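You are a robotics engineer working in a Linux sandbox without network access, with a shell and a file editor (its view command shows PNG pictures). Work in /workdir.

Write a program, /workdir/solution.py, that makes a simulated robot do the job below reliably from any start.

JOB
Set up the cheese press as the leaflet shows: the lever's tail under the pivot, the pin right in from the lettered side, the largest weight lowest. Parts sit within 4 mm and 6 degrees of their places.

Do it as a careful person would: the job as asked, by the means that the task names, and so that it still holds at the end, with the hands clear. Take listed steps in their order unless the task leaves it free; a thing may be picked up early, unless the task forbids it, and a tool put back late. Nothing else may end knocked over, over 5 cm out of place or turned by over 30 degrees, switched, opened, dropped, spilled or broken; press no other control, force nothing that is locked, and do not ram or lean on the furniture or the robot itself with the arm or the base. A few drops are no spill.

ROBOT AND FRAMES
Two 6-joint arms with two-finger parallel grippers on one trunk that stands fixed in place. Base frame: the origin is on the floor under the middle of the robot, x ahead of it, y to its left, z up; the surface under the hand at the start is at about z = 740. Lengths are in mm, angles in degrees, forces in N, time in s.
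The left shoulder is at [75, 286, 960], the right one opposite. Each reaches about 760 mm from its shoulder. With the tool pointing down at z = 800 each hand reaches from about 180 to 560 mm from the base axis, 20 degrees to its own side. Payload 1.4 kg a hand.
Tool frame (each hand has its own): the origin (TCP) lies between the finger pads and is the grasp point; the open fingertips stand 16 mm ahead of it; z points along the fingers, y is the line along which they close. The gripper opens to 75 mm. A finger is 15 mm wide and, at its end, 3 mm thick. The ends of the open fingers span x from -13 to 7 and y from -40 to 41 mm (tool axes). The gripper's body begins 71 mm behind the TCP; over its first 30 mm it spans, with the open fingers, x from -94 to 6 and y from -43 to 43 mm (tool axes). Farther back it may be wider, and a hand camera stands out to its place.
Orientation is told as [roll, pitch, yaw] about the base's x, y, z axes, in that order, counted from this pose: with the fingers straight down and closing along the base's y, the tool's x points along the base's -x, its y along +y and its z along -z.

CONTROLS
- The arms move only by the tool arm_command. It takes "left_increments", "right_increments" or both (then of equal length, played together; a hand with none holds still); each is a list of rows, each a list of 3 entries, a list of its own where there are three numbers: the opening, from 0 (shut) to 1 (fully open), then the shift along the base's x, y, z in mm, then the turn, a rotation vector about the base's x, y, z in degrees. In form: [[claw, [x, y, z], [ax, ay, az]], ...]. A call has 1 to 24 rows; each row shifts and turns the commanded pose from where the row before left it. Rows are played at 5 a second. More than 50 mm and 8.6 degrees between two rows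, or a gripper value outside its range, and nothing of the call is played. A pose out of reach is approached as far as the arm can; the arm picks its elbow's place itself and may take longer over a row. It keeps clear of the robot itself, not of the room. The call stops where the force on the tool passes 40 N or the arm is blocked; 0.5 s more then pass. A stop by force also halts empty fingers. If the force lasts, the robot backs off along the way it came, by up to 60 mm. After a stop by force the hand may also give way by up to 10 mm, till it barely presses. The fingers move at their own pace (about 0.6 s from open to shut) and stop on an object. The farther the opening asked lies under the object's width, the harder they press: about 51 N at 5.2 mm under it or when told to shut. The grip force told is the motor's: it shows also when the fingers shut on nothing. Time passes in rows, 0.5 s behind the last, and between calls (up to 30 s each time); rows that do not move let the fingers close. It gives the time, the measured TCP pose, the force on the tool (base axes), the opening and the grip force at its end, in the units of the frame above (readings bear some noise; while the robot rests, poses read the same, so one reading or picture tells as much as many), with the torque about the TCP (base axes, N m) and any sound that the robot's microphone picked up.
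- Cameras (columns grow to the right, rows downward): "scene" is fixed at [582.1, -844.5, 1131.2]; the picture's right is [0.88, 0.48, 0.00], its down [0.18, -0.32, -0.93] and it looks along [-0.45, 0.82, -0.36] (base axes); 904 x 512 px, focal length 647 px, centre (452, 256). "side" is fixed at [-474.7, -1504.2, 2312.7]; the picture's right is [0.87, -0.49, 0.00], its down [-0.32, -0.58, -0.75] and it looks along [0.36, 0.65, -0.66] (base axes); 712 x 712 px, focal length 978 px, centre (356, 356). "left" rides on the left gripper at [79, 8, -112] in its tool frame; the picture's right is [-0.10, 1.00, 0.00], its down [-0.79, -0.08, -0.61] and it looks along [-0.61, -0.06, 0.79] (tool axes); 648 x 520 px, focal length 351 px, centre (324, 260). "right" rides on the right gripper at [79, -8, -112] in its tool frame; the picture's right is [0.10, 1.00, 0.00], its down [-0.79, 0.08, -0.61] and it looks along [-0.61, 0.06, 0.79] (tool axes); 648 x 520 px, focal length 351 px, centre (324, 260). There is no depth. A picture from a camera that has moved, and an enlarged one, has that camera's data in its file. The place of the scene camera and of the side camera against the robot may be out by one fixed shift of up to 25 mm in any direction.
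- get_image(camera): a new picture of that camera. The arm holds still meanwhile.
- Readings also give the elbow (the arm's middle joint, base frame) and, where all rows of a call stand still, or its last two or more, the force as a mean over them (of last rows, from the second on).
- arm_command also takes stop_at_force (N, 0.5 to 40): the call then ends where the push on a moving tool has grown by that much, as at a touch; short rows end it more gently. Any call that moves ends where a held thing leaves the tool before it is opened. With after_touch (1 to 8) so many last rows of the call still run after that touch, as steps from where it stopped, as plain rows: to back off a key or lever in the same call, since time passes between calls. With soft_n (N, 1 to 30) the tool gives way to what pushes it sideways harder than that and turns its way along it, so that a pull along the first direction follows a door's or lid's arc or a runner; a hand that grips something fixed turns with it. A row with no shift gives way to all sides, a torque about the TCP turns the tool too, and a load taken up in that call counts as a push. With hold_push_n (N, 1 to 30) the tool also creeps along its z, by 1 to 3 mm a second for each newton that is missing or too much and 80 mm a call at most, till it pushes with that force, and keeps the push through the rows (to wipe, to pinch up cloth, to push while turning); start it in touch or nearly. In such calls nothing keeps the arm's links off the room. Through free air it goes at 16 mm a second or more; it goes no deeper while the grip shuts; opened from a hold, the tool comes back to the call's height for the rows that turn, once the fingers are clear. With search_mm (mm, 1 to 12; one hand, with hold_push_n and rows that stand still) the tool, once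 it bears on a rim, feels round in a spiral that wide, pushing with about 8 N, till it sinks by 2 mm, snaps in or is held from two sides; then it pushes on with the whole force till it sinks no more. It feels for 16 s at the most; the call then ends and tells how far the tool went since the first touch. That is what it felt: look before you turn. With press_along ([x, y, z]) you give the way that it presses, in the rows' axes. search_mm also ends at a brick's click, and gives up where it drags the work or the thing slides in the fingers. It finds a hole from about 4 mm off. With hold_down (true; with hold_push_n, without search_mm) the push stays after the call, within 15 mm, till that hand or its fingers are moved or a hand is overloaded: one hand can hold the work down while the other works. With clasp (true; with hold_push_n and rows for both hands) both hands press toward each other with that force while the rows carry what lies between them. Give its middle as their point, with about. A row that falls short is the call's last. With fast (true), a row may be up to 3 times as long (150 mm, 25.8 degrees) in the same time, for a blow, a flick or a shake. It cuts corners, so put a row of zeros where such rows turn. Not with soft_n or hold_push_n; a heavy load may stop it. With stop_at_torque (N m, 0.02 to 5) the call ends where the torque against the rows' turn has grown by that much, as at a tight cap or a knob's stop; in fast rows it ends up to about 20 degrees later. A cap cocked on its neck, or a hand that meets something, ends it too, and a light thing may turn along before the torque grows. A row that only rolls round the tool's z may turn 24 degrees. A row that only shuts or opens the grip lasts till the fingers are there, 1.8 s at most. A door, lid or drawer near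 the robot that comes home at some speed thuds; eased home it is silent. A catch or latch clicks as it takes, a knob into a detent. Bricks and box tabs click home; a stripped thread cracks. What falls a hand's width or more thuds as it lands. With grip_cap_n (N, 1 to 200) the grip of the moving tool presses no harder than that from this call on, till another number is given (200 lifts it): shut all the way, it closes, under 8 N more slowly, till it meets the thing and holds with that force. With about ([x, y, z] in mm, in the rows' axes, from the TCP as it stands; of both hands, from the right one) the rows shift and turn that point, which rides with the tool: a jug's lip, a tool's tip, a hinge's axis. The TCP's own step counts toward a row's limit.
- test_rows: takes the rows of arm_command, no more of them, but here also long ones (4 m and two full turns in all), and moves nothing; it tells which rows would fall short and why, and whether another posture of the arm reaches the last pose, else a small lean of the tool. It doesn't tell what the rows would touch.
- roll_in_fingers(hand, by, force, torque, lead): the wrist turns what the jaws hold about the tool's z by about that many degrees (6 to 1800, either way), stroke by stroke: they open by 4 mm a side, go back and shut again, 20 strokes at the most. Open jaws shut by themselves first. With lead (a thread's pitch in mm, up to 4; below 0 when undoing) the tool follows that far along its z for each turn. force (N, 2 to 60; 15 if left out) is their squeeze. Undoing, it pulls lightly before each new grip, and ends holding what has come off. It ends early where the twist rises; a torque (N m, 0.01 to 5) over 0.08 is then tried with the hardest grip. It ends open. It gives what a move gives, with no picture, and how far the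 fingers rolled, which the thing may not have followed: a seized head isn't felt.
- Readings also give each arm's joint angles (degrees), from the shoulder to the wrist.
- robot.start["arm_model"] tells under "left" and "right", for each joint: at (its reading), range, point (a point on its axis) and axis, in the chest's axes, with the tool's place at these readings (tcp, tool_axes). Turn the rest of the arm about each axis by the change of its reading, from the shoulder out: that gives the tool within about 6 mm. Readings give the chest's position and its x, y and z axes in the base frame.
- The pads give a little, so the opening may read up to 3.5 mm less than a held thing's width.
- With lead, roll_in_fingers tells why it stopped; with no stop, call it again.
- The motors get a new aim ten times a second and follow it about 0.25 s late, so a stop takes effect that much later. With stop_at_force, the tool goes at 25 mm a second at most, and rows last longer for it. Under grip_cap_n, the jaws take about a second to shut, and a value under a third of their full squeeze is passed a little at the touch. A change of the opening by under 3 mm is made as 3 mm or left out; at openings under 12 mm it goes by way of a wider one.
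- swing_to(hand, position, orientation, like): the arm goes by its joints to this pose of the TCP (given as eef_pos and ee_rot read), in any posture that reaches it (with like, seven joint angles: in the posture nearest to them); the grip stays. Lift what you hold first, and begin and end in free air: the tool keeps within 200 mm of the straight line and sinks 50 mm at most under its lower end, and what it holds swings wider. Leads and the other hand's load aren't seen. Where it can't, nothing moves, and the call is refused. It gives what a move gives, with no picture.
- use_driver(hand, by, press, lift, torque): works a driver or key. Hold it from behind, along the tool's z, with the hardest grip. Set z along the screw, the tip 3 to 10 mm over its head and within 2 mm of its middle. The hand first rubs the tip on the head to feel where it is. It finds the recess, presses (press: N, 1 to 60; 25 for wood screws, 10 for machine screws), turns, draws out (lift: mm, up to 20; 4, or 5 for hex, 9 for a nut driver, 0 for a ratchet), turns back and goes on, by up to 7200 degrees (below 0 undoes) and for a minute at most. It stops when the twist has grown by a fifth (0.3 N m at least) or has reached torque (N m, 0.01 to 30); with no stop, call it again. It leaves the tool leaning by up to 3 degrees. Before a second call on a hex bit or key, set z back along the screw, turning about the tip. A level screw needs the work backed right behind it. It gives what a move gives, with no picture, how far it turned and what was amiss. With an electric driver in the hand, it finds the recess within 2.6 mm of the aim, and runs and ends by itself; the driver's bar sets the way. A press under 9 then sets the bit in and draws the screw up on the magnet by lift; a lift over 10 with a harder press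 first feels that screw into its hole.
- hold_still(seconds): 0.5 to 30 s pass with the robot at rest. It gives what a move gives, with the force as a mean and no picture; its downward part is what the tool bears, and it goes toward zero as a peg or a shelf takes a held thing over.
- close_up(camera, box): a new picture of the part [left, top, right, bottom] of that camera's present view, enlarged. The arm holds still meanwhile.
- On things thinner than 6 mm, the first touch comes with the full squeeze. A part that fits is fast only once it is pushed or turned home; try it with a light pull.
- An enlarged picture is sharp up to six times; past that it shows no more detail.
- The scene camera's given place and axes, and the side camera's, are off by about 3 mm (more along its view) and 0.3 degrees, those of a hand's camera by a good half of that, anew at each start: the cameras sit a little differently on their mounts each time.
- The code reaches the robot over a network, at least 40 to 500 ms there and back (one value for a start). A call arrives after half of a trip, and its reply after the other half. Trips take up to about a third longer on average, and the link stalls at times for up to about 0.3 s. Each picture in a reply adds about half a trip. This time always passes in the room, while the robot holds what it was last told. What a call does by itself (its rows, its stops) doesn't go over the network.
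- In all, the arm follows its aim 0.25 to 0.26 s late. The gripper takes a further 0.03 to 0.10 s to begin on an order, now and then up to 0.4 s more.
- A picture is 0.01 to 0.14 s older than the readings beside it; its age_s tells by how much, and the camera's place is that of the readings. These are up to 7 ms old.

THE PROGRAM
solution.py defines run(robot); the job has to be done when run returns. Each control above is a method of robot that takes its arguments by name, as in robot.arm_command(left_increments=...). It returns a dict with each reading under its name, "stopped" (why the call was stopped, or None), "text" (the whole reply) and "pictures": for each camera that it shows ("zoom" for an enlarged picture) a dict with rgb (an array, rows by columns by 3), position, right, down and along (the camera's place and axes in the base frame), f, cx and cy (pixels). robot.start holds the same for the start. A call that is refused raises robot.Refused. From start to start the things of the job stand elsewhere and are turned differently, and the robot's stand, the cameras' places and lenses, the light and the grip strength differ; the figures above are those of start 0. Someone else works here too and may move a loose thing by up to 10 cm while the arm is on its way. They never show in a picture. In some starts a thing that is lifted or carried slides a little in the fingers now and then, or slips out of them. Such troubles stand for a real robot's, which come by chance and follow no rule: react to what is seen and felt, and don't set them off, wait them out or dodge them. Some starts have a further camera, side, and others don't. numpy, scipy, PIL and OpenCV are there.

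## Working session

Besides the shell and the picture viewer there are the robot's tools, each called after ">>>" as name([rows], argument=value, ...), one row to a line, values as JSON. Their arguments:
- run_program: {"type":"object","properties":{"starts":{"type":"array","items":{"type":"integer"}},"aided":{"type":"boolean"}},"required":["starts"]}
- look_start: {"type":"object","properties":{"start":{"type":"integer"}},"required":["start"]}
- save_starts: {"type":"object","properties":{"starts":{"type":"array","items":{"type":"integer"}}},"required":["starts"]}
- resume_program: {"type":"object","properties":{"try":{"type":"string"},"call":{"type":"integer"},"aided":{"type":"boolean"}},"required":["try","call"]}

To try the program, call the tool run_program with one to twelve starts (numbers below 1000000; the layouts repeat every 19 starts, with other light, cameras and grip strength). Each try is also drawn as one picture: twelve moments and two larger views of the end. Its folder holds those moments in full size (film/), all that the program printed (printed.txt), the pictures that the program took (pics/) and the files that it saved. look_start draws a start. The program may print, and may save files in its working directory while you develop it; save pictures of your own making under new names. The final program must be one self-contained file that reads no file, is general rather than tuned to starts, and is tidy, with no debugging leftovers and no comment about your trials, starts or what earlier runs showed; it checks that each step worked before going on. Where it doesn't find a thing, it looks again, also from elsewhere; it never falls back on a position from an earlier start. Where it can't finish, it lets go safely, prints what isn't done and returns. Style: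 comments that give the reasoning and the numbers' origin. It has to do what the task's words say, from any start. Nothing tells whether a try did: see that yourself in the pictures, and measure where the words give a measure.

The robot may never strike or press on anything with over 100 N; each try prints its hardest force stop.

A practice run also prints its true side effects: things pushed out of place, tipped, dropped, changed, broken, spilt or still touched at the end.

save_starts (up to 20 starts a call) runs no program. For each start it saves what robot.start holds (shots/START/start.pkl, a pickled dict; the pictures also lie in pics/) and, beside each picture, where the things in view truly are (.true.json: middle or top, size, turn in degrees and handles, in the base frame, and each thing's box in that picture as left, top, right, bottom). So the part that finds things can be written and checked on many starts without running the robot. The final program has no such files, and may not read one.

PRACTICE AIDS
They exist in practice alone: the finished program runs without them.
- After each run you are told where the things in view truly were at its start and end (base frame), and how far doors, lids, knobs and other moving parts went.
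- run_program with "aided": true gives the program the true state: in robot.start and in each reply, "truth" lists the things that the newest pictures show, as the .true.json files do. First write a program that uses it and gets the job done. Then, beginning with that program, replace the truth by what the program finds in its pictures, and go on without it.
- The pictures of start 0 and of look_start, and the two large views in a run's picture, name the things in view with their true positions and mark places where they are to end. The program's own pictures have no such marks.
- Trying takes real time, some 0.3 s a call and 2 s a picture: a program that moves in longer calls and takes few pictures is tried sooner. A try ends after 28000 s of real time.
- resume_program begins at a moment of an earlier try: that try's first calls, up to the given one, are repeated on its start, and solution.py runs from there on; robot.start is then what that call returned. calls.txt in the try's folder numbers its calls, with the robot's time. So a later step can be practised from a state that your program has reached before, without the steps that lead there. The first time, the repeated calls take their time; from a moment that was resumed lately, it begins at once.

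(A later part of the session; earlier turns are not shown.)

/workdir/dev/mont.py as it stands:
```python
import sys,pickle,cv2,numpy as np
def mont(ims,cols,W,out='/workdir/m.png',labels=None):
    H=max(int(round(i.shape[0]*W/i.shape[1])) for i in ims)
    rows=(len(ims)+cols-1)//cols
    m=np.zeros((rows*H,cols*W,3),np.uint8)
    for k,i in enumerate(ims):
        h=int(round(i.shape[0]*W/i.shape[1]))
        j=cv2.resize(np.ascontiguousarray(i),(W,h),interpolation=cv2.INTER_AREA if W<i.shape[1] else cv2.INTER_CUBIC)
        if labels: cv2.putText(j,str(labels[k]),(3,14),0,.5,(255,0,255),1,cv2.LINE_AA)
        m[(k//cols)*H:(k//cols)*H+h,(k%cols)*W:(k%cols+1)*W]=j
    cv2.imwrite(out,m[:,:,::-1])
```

>>> run_program(starts=[2014,1007,0,209,304,3002,3021,3040], aided=true)

```text
start 2014: the program ran to its end; ended at 56 s after 25 calls; force stops 0; side effects: none; picture: runs/036_start2014/film.png
truly, at the start (base frame, mm): cheese press base middle [330.0, -42.0, 832.0], turned -87.0 degrees; whey pan middle [222.0, 231.0, 759.0], turned -88.0 degrees; draining plate middle [376.0, 237.0, 760.0], turned -88.0 degrees; cheese mold middle [213.0, -296.0, 784.0], turned -32.0 degrees; curd follower middle [335.0, -305.0, 768.0], turned -90.0 degrees; forked plunger middle [420.0, -305.0, 788.0], turned -90.0 degrees; press lever middle [292.0, 349.0, 787.0], turned 2.0 degrees; plunger pin middle [207.0, -417.0, 759.0], turned -90.0 degrees; large iron weight middle [285.0, -417.0, 757.0], turned -90.0 degrees; medium iron weight middle [355.0, -417.0, 757.0], turned -90.0 degrees; small iron weight middle [459.0, -382.0, 756.0], turned 131.0 degrees; cheese press parts board middle [305.0, -355.0, 752.0], turned -90.0 degrees; cheese press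 parts board middle [295.0, 264.0, 749.0], turned -88.0 degrees; cheese press leaflet middle [581.0, -13.0, 873.0], turned -90.0 degrees; blue t-shirt middle [485.0, -616.0, 768.0], its own corners (two of the hem, then the upper outer ends) [[422.0, -598.0, 742.0], [451.0, -685.0, 742.0], [481.0, -712.0, 741.0], [441.0, -534.0, 741.0]], the middle of its top edge [585.0, -637.0, 742.0], 20% lying open
truly, at the end (base frame, mm): cheese press base middle [330.0, -42.0, 832.0], turned -87.0 degrees; whey pan middle [222.0, 231.0, 759.0], turned -88.0 degrees; draining plate middle [376.0, 237.0, 760.0], turned -88.0 degrees; cheese mold middle [213.0, -296.0, 784.0], turned -32.0 degrees; curd follower middle [335.0, -305.0, 768.0], turned -90.0 degrees; forked plunger middle [420.0, -305.0, 788.0], turned -90.0 degrees; press lever middle [292.0, 349.0, 787.0], turned 2.0 degrees; plunger pin middle [207.0, -417.0, 759.0], turned -90.0 degrees; large iron weight middle [285.0, -417.0, 757.0], turned -90.0 degrees; medium iron weight middle [355.0, -417.0, 757.0], turned -90.0 degrees; small iron weight middle [459.0, -382.0, 756.0], turned 131.0 degrees; cheese press parts board middle [305.0, -355.0, 752.0], turned -90.0 degrees; cheese press parts board middle [295.0, 264.0, 749.0], turned -88.0 degrees; blue t-shirt middle [485.0, -616.0, 768.0], its own corners (two of the hem, then the upper outer ends) [[422.0, -598.0, 742.0], [451.0, -685.0, 742.0], [481.0, -712.0, 741.0], [441.0, -534.0, 741.0]], the middle of its top edge [585.0, -637.0, 742.0], 20% lying open

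start 1007: the program ran to its end; ended at 56 s after 25 calls; force stops 0; side effects: none; picture: runs/036_start1007/film.png
truly, at the start (base frame, mm): cheese press base middle [330.0, -42.0, 832.0], turned -87.0 degrees; whey pan middle [222.0, 231.0, 759.0], turned -88.0 degrees; draining plate middle [376.0, 237.0, 760.0], turned -88.0 degrees; cheese mold middle [212.0, -296.0, 784.0], turned -31.0 degrees; curd follower middle [335.0, -305.0, 768.0], turned -90.0 degrees; forked plunger middle [420.0, -305.0, 788.0], turned -90.0 degrees; press lever middle [292.0, 349.0, 787.0], turned 2.0 degrees; plunger pin middle [207.0, -417.0, 759.0], turned -90.0 degrees; large iron weight middle [285.0, -417.0, 757.0], turned -90.0 degrees; medium iron weight middle [355.0, -417.0, 757.0], turned -90.0 degrees; small iron weight middle [459.0, -382.0, 756.0], turned 131.0 degrees; cheese press parts board middle [305.0, -355.0, 752.0], turned -90.0 degrees; cheese press parts board middle [295.0, 264.0, 749.0], turned -88.0 degrees; cheese press leaflet middle [581.0, -13.0, 873.0], turned -90.0 degrees; blue t-shirt middle [485.0, -616.0, 768.0], its own corners (two of the hem, then the upper outer ends) [[422.0, -598.0, 742.0], [451.0, -685.0, 742.0], [481.0, -712.0, 741.0], [441.0, -534.0, 741.0]], the middle of its top edge [585.0, -637.0, 742.0], 20% lying open
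truly, at the end (base frame, mm): cheese press base middle [330.0, -42.0, 832.0], turned -87.0 degrees; whey pan middle [222.0, 231.0, 759.0], turned -88.0 degrees; draining plate middle [376.0, 237.0, 760.0], turned -88.0 degrees; cheese mold middle [212.0, -296.0, 784.0], turned -31.0 degrees; curd follower middle [335.0, -305.0, 768.0], turned -90.0 degrees; forked plunger middle [420.0, -305.0, 788.0], turned -90.0 degrees; press lever middle [292.0, 349.0, 787.0], turned 2.0 degrees; plunger pin middle [207.0, -417.0, 759.0], turned -90.0 degrees; large iron weight middle [285.0, -417.0, 757.0], turned -90.0 degrees; medium iron weight middle [355.0, -417.0, 757.0], turned -90.0 degrees; small iron weight middle [459.0, -382.0, 756.0], turned 131.0 degrees; cheese press parts board middle [305.0, -355.0, 752.0], turned -90.0 degrees; cheese press parts board middle [295.0, 264.0, 749.0], turned -88.0 degrees; blue t-shirt middle [485.0, -616.0, 768.0], its own corners (two of the hem, then the upper outer ends) [[422.0, -598.0, 742.0], [451.0, -685.0, 742.0], [481.0, -712.0, 741.0], [441.0, -534.0, 741.0]], the middle of its top edge [585.0, -637.0, 742.0], 20% lying open

start 0: the program ran to its end; ended at 53 s after 25 calls; force stops 0; side effects: none; picture: runs/036_start0/film.png
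truly, at the start (base frame, mm): cheese press base middle [330.0, -42.0, 832.0], turned -87.0 degrees; whey pan middle [222.0, 231.0, 759.0], turned -88.0 degrees; draining plate middle [376.0, 237.0, 760.0], turned -88.0 degrees; cheese mold middle [212.0, -296.0, 784.0], turned -31.0 degrees; curd follower middle [335.0, -305.0, 768.0], turned -90.0 degrees; forked plunger middle [420.0, -305.0, 788.0], turned -90.0 degrees; press lever middle [292.0, 349.0, 787.0], turned 2.0 degrees; plunger pin middle [207.0, -417.0, 759.0], turned -90.0 degrees; large iron weight middle [285.0, -417.0, 757.0], turned -90.0 degrees; medium iron weight middle [355.0, -417.0, 757.0], turned -90.0 degrees; small iron weight middle [459.0, -382.0, 756.0], turned 131.0 degrees; cheese press parts board middle [305.0, -355.0, 752.0], turned -90.0 degrees; cheese press parts board middle [295.0, 264.0, 749.0], turned -88.0 degrees; cheese press leaflet middle [581.0, -13.0, 873.0], turned -90.0 degrees; blue t-shirt middle [485.0, -616.0, 768.0], its own corners (two of the hem, then the upper outer ends) [[422.0, -598.0, 742.0], [451.0, -685.0, 742.0], [481.0, -712.0, 741.0], [441.0, -534.0, 741.0]], the middle of its top edge [585.0, -637.0, 742.0], 20% lying open
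truly, at the end (base frame, mm): cheese press base middle [330.0, -42.0, 832.0], turned -87.0 degrees; whey pan middle [222.0, 231.0, 759.0], turned -88.0 degrees; draining plate middle [376.0, 237.0, 760.0], turned -88.0 degrees; cheese mold middle [212.0, -296.0, 784.0], turned -31.0 degrees; curd follower middle [335.0, -305.0, 768.0], turned -90.0 degrees; forked plunger middle [420.0, -305.0, 788.0], turned -90.0 degrees; press lever middle [292.0, 349.0, 787.0], turned 2.0 degrees; plunger pin middle [207.0, -417.0, 759.0], turned -90.0 degrees; large iron weight middle [285.0, -417.0, 757.0], turned -90.0 degrees; medium iron weight middle [355.0, -417.0, 757.0], turned -90.0 degrees; small iron weight middle [459.0, -382.0, 756.0], turned 131.0 degrees; cheese press parts board middle [305.0, -355.0, 752.0], turned -90.0 degrees; cheese press parts board middle [295.0, 264.0, 749.0], turned -88.0 degrees; blue t-shirt middle [485.0, -616.0, 768.0], its own corners (two of the hem, then the upper outer ends) [[422.0, -598.0, 742.0], [451.0, -685.0, 742.0], [481.0, -712.0, 741.0], [441.0, -534.0, 741.0]], the middle of its top edge [585.0, -637.0, 742.0], 20% lying open

start 209: the program ran to its end; ended at 51 s after 24 calls; force stops 0; side effects: none; picture: runs/036_start209/film.png
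truly, at the start (base frame, mm): cheese press base middle [330.0, -42.0, 832.0], turned -87.0 degrees; whey pan middle [222.0, 231.0, 759.0], turned -88.0 degrees; draining plate middle [376.0, 237.0, 760.0], turned -88.0 degrees; cheese mold middle [213.0, -296.0, 784.0], turned -32.0 degrees; curd follower middle [335.0, -305.0, 768.0], turned -90.0 degrees; forked plunger middle [420.0, -305.0, 788.0], turned -90.0 degrees; press lever middle [292.0, 349.0, 787.0], turned 2.0 degrees; plunger pin middle [207.0, -417.0, 759.0], turned -90.0 degrees; large iron weight middle [285.0, -417.0, 757.0], turned -90.0 degrees; medium iron weight middle [355.0, -417.0, 757.0], turned -90.0 degrees; small iron weight middle [459.0, -382.0, 756.0], turned 131.0 degrees; cheese press parts board middle [305.0, -355.0, 752.0], turned -90.0 degrees; cheese press parts board middle [295.0, 264.0, 749.0], turned -88.0 degrees; cheese press leaflet middle [581.0, -13.0, 873.0], turned -90.0 degrees; blue t-shirt middle [485.0, -616.0, 768.0], its own corners (two of the hem, then the upper outer ends) [[422.0, -598.0, 742.0], [451.0, -685.0, 742.0], [481.0, -712.0, 741.0], [441.0, -534.0, 741.0]], the middle of its top edge [585.0, -637.0, 742.0], 20% lying open
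truly, at the end (base frame, mm): cheese press base middle [330.0, -42.0, 832.0], turned -87.0 degrees; whey pan middle [222.0, 231.0, 759.0], turned -88.0 degrees; draining plate middle [376.0, 237.0, 760.0], turned -88.0 degrees; cheese mold middle [213.0, -296.0, 784.0], turned -32.0 degrees; curd follower middle [335.0, -305.0, 768.0], turned -90.0 degrees; forked plunger middle [420.0, -305.0, 788.0], turned -90.0 degrees; press lever middle [292.0, 349.0, 787.0], turned 2.0 degrees; plunger pin middle [207.0, -417.0, 759.0], turned -90.0 degrees; large iron weight middle [285.0, -417.0, 757.0], turned -90.0 degrees; medium iron weight middle [355.0, -417.0, 757.0], turned -90.0 degrees; small iron weight middle [459.0, -382.0, 756.0], turned 131.0 degrees; cheese press parts board middle [305.0, -355.0, 752.0], turned -90.0 degrees; cheese press parts board middle [295.0, 264.0, 749.0], turned -88.0 degrees; blue t-shirt middle [485.0, -616.0, 768.0], its own corners (two of the hem, then the upper outer ends) [[422.0, -598.0, 742.0], [451.0, -685.0, 742.0], [481.0, -712.0, 741.0], [441.0, -534.0, 741.0]], the middle of its top edge [585.0, -637.0, 742.0], 20% lying open

start 304: the program ran to its end; ended at 52 s after 25 calls; force stops 0; side effects: none; picture: runs/036_start304/film.png
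truly, at the start (base frame, mm): cheese press base middle [330.0, -42.0, 832.0], turned -87.0 degrees; whey pan middle [222.0, 231.0, 759.0], turned -88.0 degrees; draining plate middle [376.0, 237.0, 760.0], turned -88.0 degrees; cheese mold middle [213.0, -296.0, 784.0], turned -32.0 degrees; curd follower middle [335.0, -305.0, 768.0], turned -90.0 degrees; forked plunger middle [420.0, -305.0, 788.0], turned -90.0 degrees; press lever middle [292.0, 349.0, 787.0], turned 2.0 degrees; plunger pin middle [207.0, -417.0, 759.0], turned -90.0 degrees; large iron weight middle [285.0, -417.0, 757.0], turned -90.0 degrees; medium iron weight middle [355.0, -417.0, 757.0], turned -90.0 degrees; small iron weight middle [459.0, -382.0, 756.0], turned 131.0 degrees; cheese press parts board middle [305.0, -355.0, 752.0], turned -90.0 degrees; cheese press parts board middle [295.0, 264.0, 749.0], turned -88.0 degrees; cheese press leaflet middle [581.0, -13.0, 873.0], turned -90.0 degrees; blue t-shirt middle [485.0, -616.0, 768.0], its own corners (two of the hem, then the upper outer ends) [[422.0, -598.0, 742.0], [451.0, -685.0, 742.0], [481.0, -712.0, 741.0], [441.0, -534.0, 741.0]], the middle of its top edge [585.0, -637.0, 742.0], 20% lying open
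truly, at the end (base frame, mm): cheese press base middle [330.0, -42.0, 832.0], turned -87.0 degrees; whey pan middle [222.0, 231.0, 759.0], turned -88.0 degrees; draining plate middle [376.0, 237.0, 760.0], turned -88.0 degrees; cheese mold middle [213.0, -296.0, 784.0], turned -32.0 degrees; curd follower middle [335.0, -305.0, 768.0], turned -90.0 degrees; forked plunger middle [420.0, -305.0, 788.0], turned -90.0 degrees; press lever middle [292.0, 349.0, 787.0], turned 2.0 degrees; plunger pin middle [207.0, -417.0, 759.0], turned -90.0 degrees; large iron weight middle [285.0, -417.0, 757.0], turned -90.0 degrees; medium iron weight middle [355.0, -417.0, 757.0], turned -90.0 degrees; small iron weight middle [459.0, -382.0, 756.0], turned 131.0 degrees; cheese press parts board middle [305.0, -355.0, 752.0], turned -90.0 degrees; cheese press parts board middle [295.0, 264.0, 749.0], turned -88.0 degrees; blue t-shirt middle [485.0, -616.0, 768.0], its own corners (two of the hem, then the upper outer ends) [[422.0, -598.0, 742.0], [451.0, -685.0, 742.0], [481.0, -712.0, 741.0], [441.0, -534.0, 741.0]], the middle of its top edge [585.0, -637.0, 742.0], 20% lying open

start 3002: the program ran to its end; ended at 58 s after 25 calls; force stops 0; side effects: none; picture: runs/036_start3002/film.png
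truly, at the start (base frame, mm): cheese press base middle [330.0, -42.0, 832.0], turned -87.0 degrees; whey pan middle [222.0, 231.0, 759.0], turned -88.0 degrees; draining plate middle [376.0, 237.0, 760.0], turned -88.0 degrees; cheese mold middle [213.0, -296.0, 784.0], turned -32.0 degrees; curd follower middle [335.0, -305.0, 768.0], turned -90.0 degrees; forked plunger middle [420.0, -305.0, 788.0], turned -90.0 degrees; press lever middle [292.0, 349.0, 787.0], turned 2.0 degrees; plunger pin middle [207.0, -417.0, 759.0], turned -90.0 degrees; large iron weight middle [285.0, -417.0, 757.0], turned -90.0 degrees; medium iron weight middle [355.0, -417.0, 757.0], turned -90.0 degrees; small iron weight middle [459.0, -382.0, 756.0], turned 131.0 degrees; cheese press parts board middle [305.0, -355.0, 752.0], turned -90.0 degrees; cheese press parts board middle [295.0, 264.0, 749.0], turned -88.0 degrees; cheese press leaflet middle [581.0, -13.0, 873.0], turned -90.0 degrees; blue t-shirt middle [485.0, -616.0, 768.0], its own corners (two of the hem, then the upper outer ends) [[422.0, -598.0, 742.0], [451.0, -685.0, 742.0], [481.0, -712.0, 741.0], [441.0, -534.0, 741.0]], the middle of its top edge [585.0, -637.0, 742.0], 20% lying open
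truly, at the end (base frame, mm): cheese press base middle [330.0, -42.0, 832.0], turned -87.0 degrees; whey pan middle [222.0, 231.0, 759.0], turned -88.0 degrees; draining plate middle [376.0, 237.0, 760.0], turned -88.0 degrees; cheese mold middle [213.0, -296.0, 784.0], turned -32.0 degrees; curd follower middle [335.0, -305.0, 768.0], turned -90.0 degrees; forked plunger middle [420.0, -305.0, 788.0], turned -90.0 degrees; press lever middle [292.0, 349.0, 787.0], turned 2.0 degrees; plunger pin middle [207.0, -417.0, 759.0], turned -90.0 degrees; large iron weight middle [285.0, -417.0, 757.0], turned -90.0 degrees; medium iron weight middle [355.0, -417.0, 757.0], turned -90.0 degrees; small iron weight middle [459.0, -382.0, 756.0], turned 131.0 degrees; cheese press parts board middle [305.0, -355.0, 752.0], turned -90.0 degrees; cheese press parts board middle [295.0, 264.0, 749.0], turned -88.0 degrees; blue t-shirt middle [485.0, -616.0, 768.0], its own corners (two of the hem, then the upper outer ends) [[422.0, -598.0, 742.0], [451.0, -685.0, 742.0], [481.0, -712.0, 741.0], [441.0, -534.0, 741.0]], the middle of its top edge [585.0, -637.0, 742.0], 20% lying open

start 3021: the program ran to its end; ended at 51 s after 25 calls; force stops 0; side effects: none; picture: runs/036_start3021/film.png
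truly, at the start (base frame, mm): cheese press base middle [330.0, -42.0, 832.0], turned -87.0 degrees; whey pan middle [222.0, 231.0, 759.0], turned -88.0 degrees; draining plate middle [376.0, 237.0, 760.0], turned -88.0 degrees; cheese mold middle [212.0, -296.0, 784.0], turned -31.0 degrees; curd follower middle [335.0, -305.0, 768.0], turned -90.0 degrees; forked plunger middle [420.0, -305.0, 788.0], turned -90.0 degrees; press lever middle [292.0, 349.0, 787.0], turned 2.0 degrees; plunger pin middle [207.0, -417.0, 759.0], turned -90.0 degrees; large iron weight middle [285.0, -417.0, 757.0], turned -90.0 degrees; medium iron weight middle [355.0, -417.0, 757.0], turned -90.0 degrees; small iron weight middle [459.0, -382.0, 756.0], turned 131.0 degrees; cheese press parts board middle [305.0, -355.0, 752.0], turned -90.0 degrees; cheese press parts board middle [295.0, 264.0, 749.0], turned -88.0 degrees; cheese press leaflet middle [581.0, -13.0, 873.0], turned -90.0 degrees; blue t-shirt middle [485.0, -616.0, 768.0], its own corners (two of the hem, then the upper outer ends) [[422.0, -598.0, 742.0], [451.0, -685.0, 742.0], [481.0, -712.0, 741.0], [441.0, -534.0, 741.0]], the middle of its top edge [585.0, -637.0, 742.0], 20% lying open
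truly, at the end (base frame, mm): cheese press base middle [330.0, -42.0, 832.0], turned -87.0 degrees; whey pan middle [222.0, 231.0, 759.0], turned -88.0 degrees; draining plate middle [376.0, 237.0, 760.0], turned -88.0 degrees; cheese mold middle [212.0, -296.0, 784.0], turned -31.0 degrees; curd follower middle [335.0, -305.0, 768.0], turned -90.0 degrees; forked plunger middle [420.0, -305.0, 788.0], turned -90.0 degrees; press lever middle [292.0, 349.0, 787.0], turned 2.0 degrees; plunger pin middle [207.0, -417.0, 759.0], turned -90.0 degrees; large iron weight middle [285.0, -417.0, 757.0], turned -90.0 degrees; medium iron weight middle [355.0, -417.0, 757.0], turned -90.0 degrees; small iron weight middle [459.0, -382.0, 756.0], turned 131.0 degrees; cheese press parts board middle [305.0, -355.0, 752.0], turned -90.0 degrees; cheese press parts board middle [295.0, 264.0, 749.0], turned -88.0 degrees; blue t-shirt middle [485.0, -616.0, 768.0], its own corners (two of the hem, then the upper outer ends) [[422.0, -598.0, 742.0], [451.0, -685.0, 742.0], [481.0, -712.0, 741.0], [441.0, -534.0, 741.0]], the middle of its top edge [585.0, -637.0, 742.0], 20% lying open

start 3040: the program ran to its end; ended at 55 s after 25 calls; force stops 0; side effects: none; picture: runs/036_start3040/film.png
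truly, at the start (base frame, mm): cheese press base middle [330.0, -42.0, 832.0], turned -87.0 degrees; whey pan middle [222.0, 231.0, 759.0], turned -88.0 degrees; draining plate middle [376.0, 237.0, 760.0], turned -88.0 degrees; cheese mold middle [213.0, -296.0, 784.0], turned -32.0 degrees; curd follower middle [335.0, -305.0, 768.0], turned -90.0 degrees; forked plunger middle [420.0, -305.0, 788.0], turned -90.0 degrees; press lever middle [292.0, 349.0, 787.0], turned 2.0 degrees; plunger pin middle [207.0, -417.0, 759.0], turned -90.0 degrees; large iron weight middle [285.0, -417.0, 757.0], turned -90.0 degrees; medium iron weight middle [355.0, -417.0, 757.0], turned -90.0 degrees; small iron weight middle [459.0, -382.0, 756.0], turned 131.0 degrees; cheese press parts board middle [305.0, -355.0, 752.0], turned -90.0 degrees; cheese press parts board middle [295.0, 264.0, 749.0], turned -88.0 degrees; cheese press leaflet middle [581.0, -13.0, 873.0], turned -90.0 degrees; blue t-shirt middle [485.0, -616.0, 768.0], its own corners (two of the hem, then the upper outer ends) [[422.0, -598.0, 742.0], [451.0, -685.0, 742.0], [481.0, -712.0, 741.0], [441.0, -534.0, 741.0]], the middle of its top edge [585.0, -637.0, 742.0], 20% lying open
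truly, at the end (base frame, mm): cheese press base middle [330.0, -42.0, 832.0], turned -87.0 degrees; whey pan middle [222.0, 231.0, 759.0], turned -88.0 degrees; draining plate middle [376.0, 237.0, 760.0], turned -88.0 degrees; cheese mold middle [213.0, -296.0, 784.0], turned -32.0 degrees; curd follower middle [335.0, -305.0, 768.0], turned -90.0 degrees; forked plunger middle [420.0, -305.0, 788.0], turned -90.0 degrees; press lever middle [292.0, 349.0, 787.0], turned 2.0 degrees; plunger pin middle [207.0, -417.0, 759.0], turned -90.0 degrees; large iron weight middle [285.0, -417.0, 757.0], turned -90.0 degrees; medium iron weight middle [355.0, -417.0, 757.0], turned -90.0 degrees; small iron weight middle [459.0, -382.0, 756.0], turned 131.0 degrees; cheese press parts board middle [305.0, -355.0, 752.0], turned -90.0 degrees; cheese press parts board middle [295.0, 264.0, 749.0], turned -88.0 degrees; blue t-shirt middle [485.0, -616.0, 768.0], its own corners (two of the hem, then the upper outer ends) [[422.0, -598.0, 742.0], [451.0, -685.0, 742.0], [481.0, -712.0, 741.0], [441.0, -534.0, 741.0]], the middle of its top edge [585.0, -637.0, 742.0], 20% lying open
```

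```bash
cd /workdir; cp final_v14.py solution.py; cd dev; export OMP_NUM_THREADS=1; (python3 t76.py 036_start2014 036_start1007 036_start0 036_start209 > /tmp/a.txt 2>&1 &  python3 t76.py 036_start304 036_start3002 036_start3021 036_start3040 > /tmp/b.txt 2>&1; wait); cat /tmp/a.txt /tmp/b.txt; cat dv.py
```

```text
2014 157s mo5 fo6 pa5 pl8 le4 ba8 rB5 lB5 le9 la3 me6 sm3 pi2 pl3 ho2  small weight [-2.8 -3.   0.4] t33
1007 102s mo6 fo7 pa6 pl9 le5 ba9 rB5 lB5 le12 la6 me9 sm5 pi3 pl6 ho5  small weight [-0.8 -2.7  0.9] t32
0 82s mo6 fo8 pa6 pl8 le4 ba8 rB5 lB5 le11 la6 me9 sm5 pi5 pl6 ho4  small weight [-2.1 -2.8  0.2] t32
209 95s mo6 fo7 pa5 pl8 le5 ba9 rB5 lB5 le13 la5 me8 sm4 pi4 pl6 ho4  small weight [-2.2 -3.   0.7] t32
304 79s mo5 fo8 pa6 pl9 le5 ba8 rB5 lB5 le9 la6 me9 sm6 pi5 pl6 ho4  small weight [-2.2 -2.9  0.5] t32
3002 78s mo5 fo5 pa5 pl8 le4 ba8 rB4 lB5 le11 la5 me8 sm5 pi3 pl5 ho3  small weight [-2.4 -3.   0.5] t33
3021 90s mo6 fo8 pa7 pl9 le5 ba8 rB5 lB5 le12 la5 me8 sm5 pi4 pl6 ho5  small weight [-2.  -2.7 -0.5] t32
3040 135s mo5 fo7 pa5 pl7 le4 ba8 rB5 lB4 le10 la5 me8 sm5 pi2 pl6 ho5  small weight [-2.4 -3.3 -0.1] t33
from core import *
import pickle,time,sys
from mont import mont
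NAMES={'cheese press base':'base','whey pan':'pan','draining plate':'plate','cheese mold':'mold','curd follower':'follower','forked plunger':'plunger','press lever':'lever','plunger pin':'pin','large iron weight':'large weight','medium iron weight':'medium weight','small iron weight':'small weight','cheese press leaflet':'leaflet'}
def truths(truth):
    P={}
    for t in truth:
        n=NAMES.get(t['name'])
        if t['name'].endswith('parts board'): n='right board' if t['size'][2]>20 else 'left board'
        if n=='pin': P[n]=frame(t['centre'],[0,0,t['yaw']+90])@frame([-12,0,0])
        elif n=='leaflet': P[n]=frame(t['centre'],[0,0,t['yaw']+90])@frame([-96.5,0,-t['size'][2]/2])
        elif n: P[n]=frame(t['centre'],[0,0,t['yaw']])@frame([{'base':-50,'lever':-49}.get(n,0),0,-t['size'][2]/2])
    return P
def overlay(w,view,rgb,scale=1,names=None,fits=None):
    w=w.copy(); w.assume(view.posture)
    im=cv2.resize(rgb,None,fx=scale,fy=scale,interpolation=cv2.INTER_CUBIC); cam=inv(w.pose(view.camera))
    for n in names or w.things():
        pose=fits[n].pose if fits and n in fits else cam@w.pose(n)
        o=Outline(view,solids_shape(n,view),pose,w.solids(view,n))
        for u in (view.project(o.points)+.5)*scale-.5: cv2.circle(im,(int(u[0]*16),int(u[1]*16)),10,(255,0,0),-1,cv2.LINE_AA,4)
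    return im
def load(path):
    L=pickle.load(open(path,'rb')); st=L[0][1]; w=World(st); V=[]; P=truths(st['truth'])
    for e in L:
        if e[0]=='pic':
            v=View(e[1],e[3],w.posture_of(e[4])); v.rgb=e[3]['rgb']; V.append(v)
    for e in L:
        if e[0]=='pic': P.update(truths(e[5]['truth']))
    S={}
    for c in ('right','left','scene'):
        S[c]=View(c,st['pictures'][c],w.posture_of(st)); S[c].rgb=st['pictures'][c]['rgb']
    return w,V,S,P
def records(run):
    out=[]
    with open(f'/workdir/runs/{run}/rec.pkl','rb') as f:
        while True:
            try: out.append(pickle.load(f))
            except (EOFError,pickle.UnpicklingError): return out
def at_look(R,n):
    """world as it was before look n, the view, and the truth"""
    w=World(R[0][1]); st=next(r for r in R if r[0]=='state' and r[1]==n); vars(w).update(copy.deepcopy(st[2]))
    r=next(r for r in R if r[0]=='pic' and r[1]==n); p=dict(r[3]); p['rgb']=cv2.imdecode(p['rgb'],-1)
    v=View(r[2]['camera'],p,w.posture,cast_of(R[0][1],r[2]['camera'])); v.rgb=p['rgb']
    return w,v,r[4]
```

```bash
cd /workdir; cat src/b_models.py | sed -n 1,260p
```

```text
# ------------------------------------------------------------------------------------------ models
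# All sizes of the kit and of the hand were measured in enlarged pictures.  A thing's origin is the
# middle of its foot, unless its function says otherwise.

def rectangle(x0, x1, y, z):
    return [[x0, -y, z], [x1, -y, z], [x1, y, z], [x0, y, z]]


def base_shape():
    """Origin on the table under the mold's axis; x runs along the lever, the lettered side is -y."""
    s = Shape().box([-109.7, -75, 0], [210.8, 75, 21], 12)
    s.path(rectangle(-109.7, 210.8, 75, 20.8), closed=True).path(rectangle(-109.7, 210.6, 74.8, 0), 0.3, True)
    # The post: its slot is 18 wide, begins at z = 127 and has a back wall at x = -98.
    s.box([-110, -24.5, 22], [-70, 24.5, 127], 10).box([-110, -9, 127], [-98, 9, 185], 10)
    s.box([-110, -24.5, 127], [-70, -9, 185], 10).box([-110, 9, 127], [-70, 24.5, 185], 10)
    half = [(-110, 24.5), (-70, 24.5), (-70, 9), (-98, 9)]
    s.path([[x, y, 185] for x, y in half] + [[x, -y, 185] for x, y in half[::-1]], closed=True)
    s.path([[-70, -9, 127], [-70, 9, 127]])
    pivot = frame([-83, 0, 168.5]) @ ALONG_Y
    s.tube(0, 5, -26.5, 26.5, pivot).side(5, -9, 5, 9, pivot)
    for sign in (1, -1):
        s.ring(5, sign * 26.3, 1.0, pivot)
        for x, y in half[:3]:
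            s.path([[x, sign * y, 22], [x, sign * y, 185]], 1.0 if y > 9 else 0.5)
        for x in (-47.4, 47.4):
            peg = frame([x, sign * 47.4, 0])
            s.tube(0, 4, 22, 31, peg).side(4, 22, 4, 30.5, peg).ring(4, 22, 0.5, peg).ring(3.7, 30.4, 0.5, peg)
    return s


def pan_shape():
    s = Shape().drum(59, 62.1, 3.7, 18.7).tube(0, 59.5, 0, 4.5)
    return s.ring(59.1, 18.4).ring(58.9, 4.5, 0.3)


def plate_shape():
    s = Shape().drum(0, 57.4, 1.5, 5.8).drum(48, 50.9, 5.9, 21)
    return s.ring(48.2, 20.6, 0.6).ring(47.8, 5.9, 0.3)


def mold_shape():
    """The curd fills it up to z = 45."""
    s = Shape().drum(42.8, 46.5, 1, 68.6, 0.6).tube(0, 44, 0, 45)
    return s.ring(42.7, 67.4, 0.5)


def follower_shape():
    return Shape().drum(0, 42, 0.6, 12.1).drum(11.3, 20, 12.3, 36.2).ring(11.2, 34.8).ring(12.8, 36.2, 0.3)


def plunger_shape():
    """The lever passes along x; the holes lie along y at z = 62."""
    s = Shape().drum(0, 11, 0, 38).box([-13.7, -17, 38], [13.7, 17, 50])
    s.box([-13.7, -17, 50], [13.7, -8.7, 76]).box([-13.7, 8.7, 50], [13.7, 17, 76])
    half = [(17, 38), (17, 76), (8.7, 76), (8.7, 50)]
    fork = half + [(-y, z) for y, z in half[::-1]]
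    for x in (-13.7, 13.7):
        s.path([[x, y, z] for y, z in fork], closed=True)
    for y, z in fork:
        s.path([[-13.7, y, z], [13.7, y, z]])
    for y in (-17, -8.7, 8.7, 17):
        s.ring(4.0, y, 1.5, frame([0, 0, 62]) @ ALONG_Y)
    return s


def lever_shape():
    """Origin under its hole, x from the tail to the spike.  Its long edges weigh less: they fit either way round."""
    profile = [(195, 0), (195, 24), (-93.3, 24), (-97, 20), (-97, 0)]
    s = Shape().box([-93.3, -8, 0], [195, 8, 24]).hull([[x, y, z] for x, z in profile[2:] + [(-92, 0)] for y in (-8, 8)])
    for x, z in profile[:4]:
        s.path([[x, -8, z], [x, 8, z]], 1.0 if x > 0 else 0.6)
    for y in (-8, 8):
        for (x0, z0), (x1, z1), weight in zip(profile, profile[1:] + profile[:1], (1.0, 0.4, 0.6, 0.8, 0.25)):
            s.path([[x0, y, z0], [x1, y, z1]], weight)
        s.ring(4.3, y, 1.5, frame([0, 0, 12]) @ ALONG_Y)
    spike = frame([SPIKE, 0, 0])
    s.drum(0, 15, 24, 26, 0, spike).tube(0, 4, 26, 72, spike).side(4, 26, 4, 72, spike)
    return s.ring(2.2, 74, 0.6, spike)


def pin_shape():
    """Origin on its axis under the head, x towards the tip.  The head's flats face z, and its ends are bevelled."""
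    a = np.radians(np.arange(0, 360, 60))
    rings = [np.c_[np.full(6, x), r * np.cos(a), r * np.sin(a)]
             for x, r in ((-18, 9.6), (0, 9.6), (-17.2, 10.4), (-0.8, 10.4))]
    s = Shape().hull(np.vstack(rings)).path(rings[0], closed=True).path(rings[1], closed=True)
    for p, q in zip(*rings[2:]):
        s.path([p, q])
    s.skin = np.vstack([s.skin] + [rings[2] * [0, 0.99, 0.99] + x * X for x in (-15, -12, -9, -6, -3)])
    s.paint = s.skin[24:]   # the shank is of steel
    s.tube(0, 3.4, 0, 37, ALONG_X).tube(0, 1.4, 37, 42, ALONG_X).ring(1.4, 42, 1.5, ALONG_X)
    return s.side(3.4, 0, 3.4, 37, ALONG_X).side(3.4, 37, 1.4, 42, ALONG_X)


def weight_shape(radius):
    return Shape().drum(4.5, radius, 0, 14).ring(4.5, 12.5).ring(5.7, 14, 0.5)


def board_shape():
    s = Shape().box([-110, -150, 0], [110, 150, 10], 20)
    return s.path(rectangle(-110, 110, 150, 9.7), closed=True).path(rectangle(-110, 110, 150, 0.3), 0.3, True)


def holder_shape():
    """The ring on the right parts board that the plunger may stand in."""
    return Shape().drum(12, 20, 0, 14).ring(12, 14)


def leaflet_shape():
    """Origin under the middle of the sheet's lower edge; the sheet leans back along x."""
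    sheet = np.array([[0, -210, 4], [0, 210, 4], [151, 210, 264], [151, -210, 264]], float)
    s = Shape().hull(np.vstack([sheet, [[193, y, 0] for y in (-210, 0, 210)]])).path(sheet, closed=True)
    s.paint = np.array([[151 * h, y, 5 + 260 * h] for h in spaced(0.03, 0.97, 0.08) for y in spaced(-203, 203, 30)])
    return s


@lru_cache(maxsize=8)
def hand_shape(opening):
    """What the hand hides and shows, in the tool frame; a finger is a thin triangle with its back towards -x."""
    s = Shape().box([-100, -45, -100], [10, 45, -64], 40).tube(0, 32, -190, -100, frame([-45, 0, 0]))
    back = [(5.3, 0, 15.8), (-5.6, 0, 15.8), (-19, 0, 0.3), (-29.2, 0, -16), (-42, 0, -35.7)]
    side = [(5.3, 3.2, 13.8), (6.8, 5.6, -7.7), (7.4, 7, -15.7), (9.8, 17.8, -47.7)]
    waist = [back[3], side[2], (7.4, 0, -16), (-29.2, 3, -16)]
    root = [(10, 0, -64), (10, 22.5, -62), (-60, 0, -64), (-60, 22, -64)]
    for sign in (1, -1):
        tip, middle, end, back_edge, side_edge = ((np.array(corners) + Y * opening / 2) * [1, sign, 1]
                                                  for corners in (back[:3] + side[:2], waist, root, back, side))
        s.hull(np.vstack([tip, middle])).hull(np.vstack([middle, end])).path(back_edge).path(side_edge)
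    return s


def hand_balls(opening, side):
    """The hand with its camera as balls (x, y, z, radius) in the tool frame."""
    balls = []
    for z in (14.2, 11, 7, 2, -3, -9, -16, -24, -33, -43, -55):
        half = np.interp(-z, [-14, 8, 16, 55], [1.6, 2.8, 3.5, 11])
        back = np.interp(-z, [-15.8, -0.3, 16, 29, 40, 45], [-6, -19.5, -32, -50, -72, -96])
        front = np.interp(-z, [-14, 55], [5.3, 10])
        for x in spaced(back + half, front - half, max(5, 2 * half)):
            balls += [(x, sign * (opening / 2 + half), z, half) for sign in (1, -1)]
    balls += [(x, y, -80, 18) for x in (-90, -63, -37, -10) for y in (-33, 0, 33)]
    balls += [(-45, 0, z, 33) for z in (-115, -145, -175)] + [(-90, 0, -110, 20)]
    balls += [(x, 4 * side, -125, 8) for x in (0, 15, 30, 45, 60, 72)] + [(89, 9 * side, -123, 18)]
    return np.array(balls, float)


SPIKE = 170.0   # the spike's place along the lever
WEIGHTS = {'large weight': 29.0, 'medium weight': 24.0, 'small weight': 19.0}
SHAPES = {'base': base_shape(), 'pan': pan_shape(), 'plate': plate_shape(), 'mold': mold_shape(),
          'follower': follower_shape(), 'plunger': plunger_shape(), 'lever': lever_shape(), 'pin': pin_shape(),
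          **{name: weight_shape(radius) for name, radius in WEIGHTS.items()},
          'left board': board_shape(), 'right board': board_shape(), 'holder': holder_shape(),
          'leaflet': leaflet_shape()}
ROUND = ('pan', 'plate', 'mold', 'follower', 'holder', *WEIGHTS)
FLOORS = {'left board': (-110, 110, 150, 10), 'right board': (-110, 110, 150, 10), 'base': (-110, 210, 75, 22)}
# The blocks on the parts boards that the lever and the pin lie on or between, in the axes of those two.
RESTS = {'lever': Shape().box([-60, -17, 0], [-40, 17, 8]).box([100, -17, 0], [120, 17, 8]),
         'pin': Shape().box([21, -12, -9], [29, 12, -3.5])}
# The beam with the mast and the feet of both arms on it, in the chest's axes.  The beam is drawn 22 mm
# too large, because the robot's own guard keeps the hands that far from it.
TRUNK = Shape().box([-162, -472, -182], [162, 472, -73], 200).tube(0, 35, -95, 520)
TRUNK.tube(0, 55, -95, 40, frame([60, 300, 0])).tube(0, 55, -95, 40, frame([60, -300, 0]))

# Colours as ranges of CIE L, a, b once a camera's cast is taken out, wide enough for shade and for
# what a thing reflects.  The table (a about -6) falls into none of them.
WOOD, GREY = ((25, 100), (-5, 14), (9, 45)), ((30, 100), (-4, 6), (-9, 16))
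IRON, BROWN = ((8, 80), (-3.5, 5), (-9, 9)), ((12, 88), (5, 45), (5, 55))
BLUE, BRASS = ((8, 80), (-12, 25), (-70, -11)), ((20, 100), (-18, 18), (30, 95))
ANY = ((0, 100), (-128, 128), (-128, 128))
COLOURS = {'base': WOOD, 'pan': GREY, 'plate': BLUE, 'mold': GREY, 'follower': BROWN, 'plunger': WOOD,
           'lever': BROWN, 'pin': BRASS, **{name: IRON for name in WEIGHTS}, 'left board': WOOD,
           'right board': WOOD, 'holder': BROWN, 'leaflet': GREY, 'left': ANY, 'right': ANY}
```

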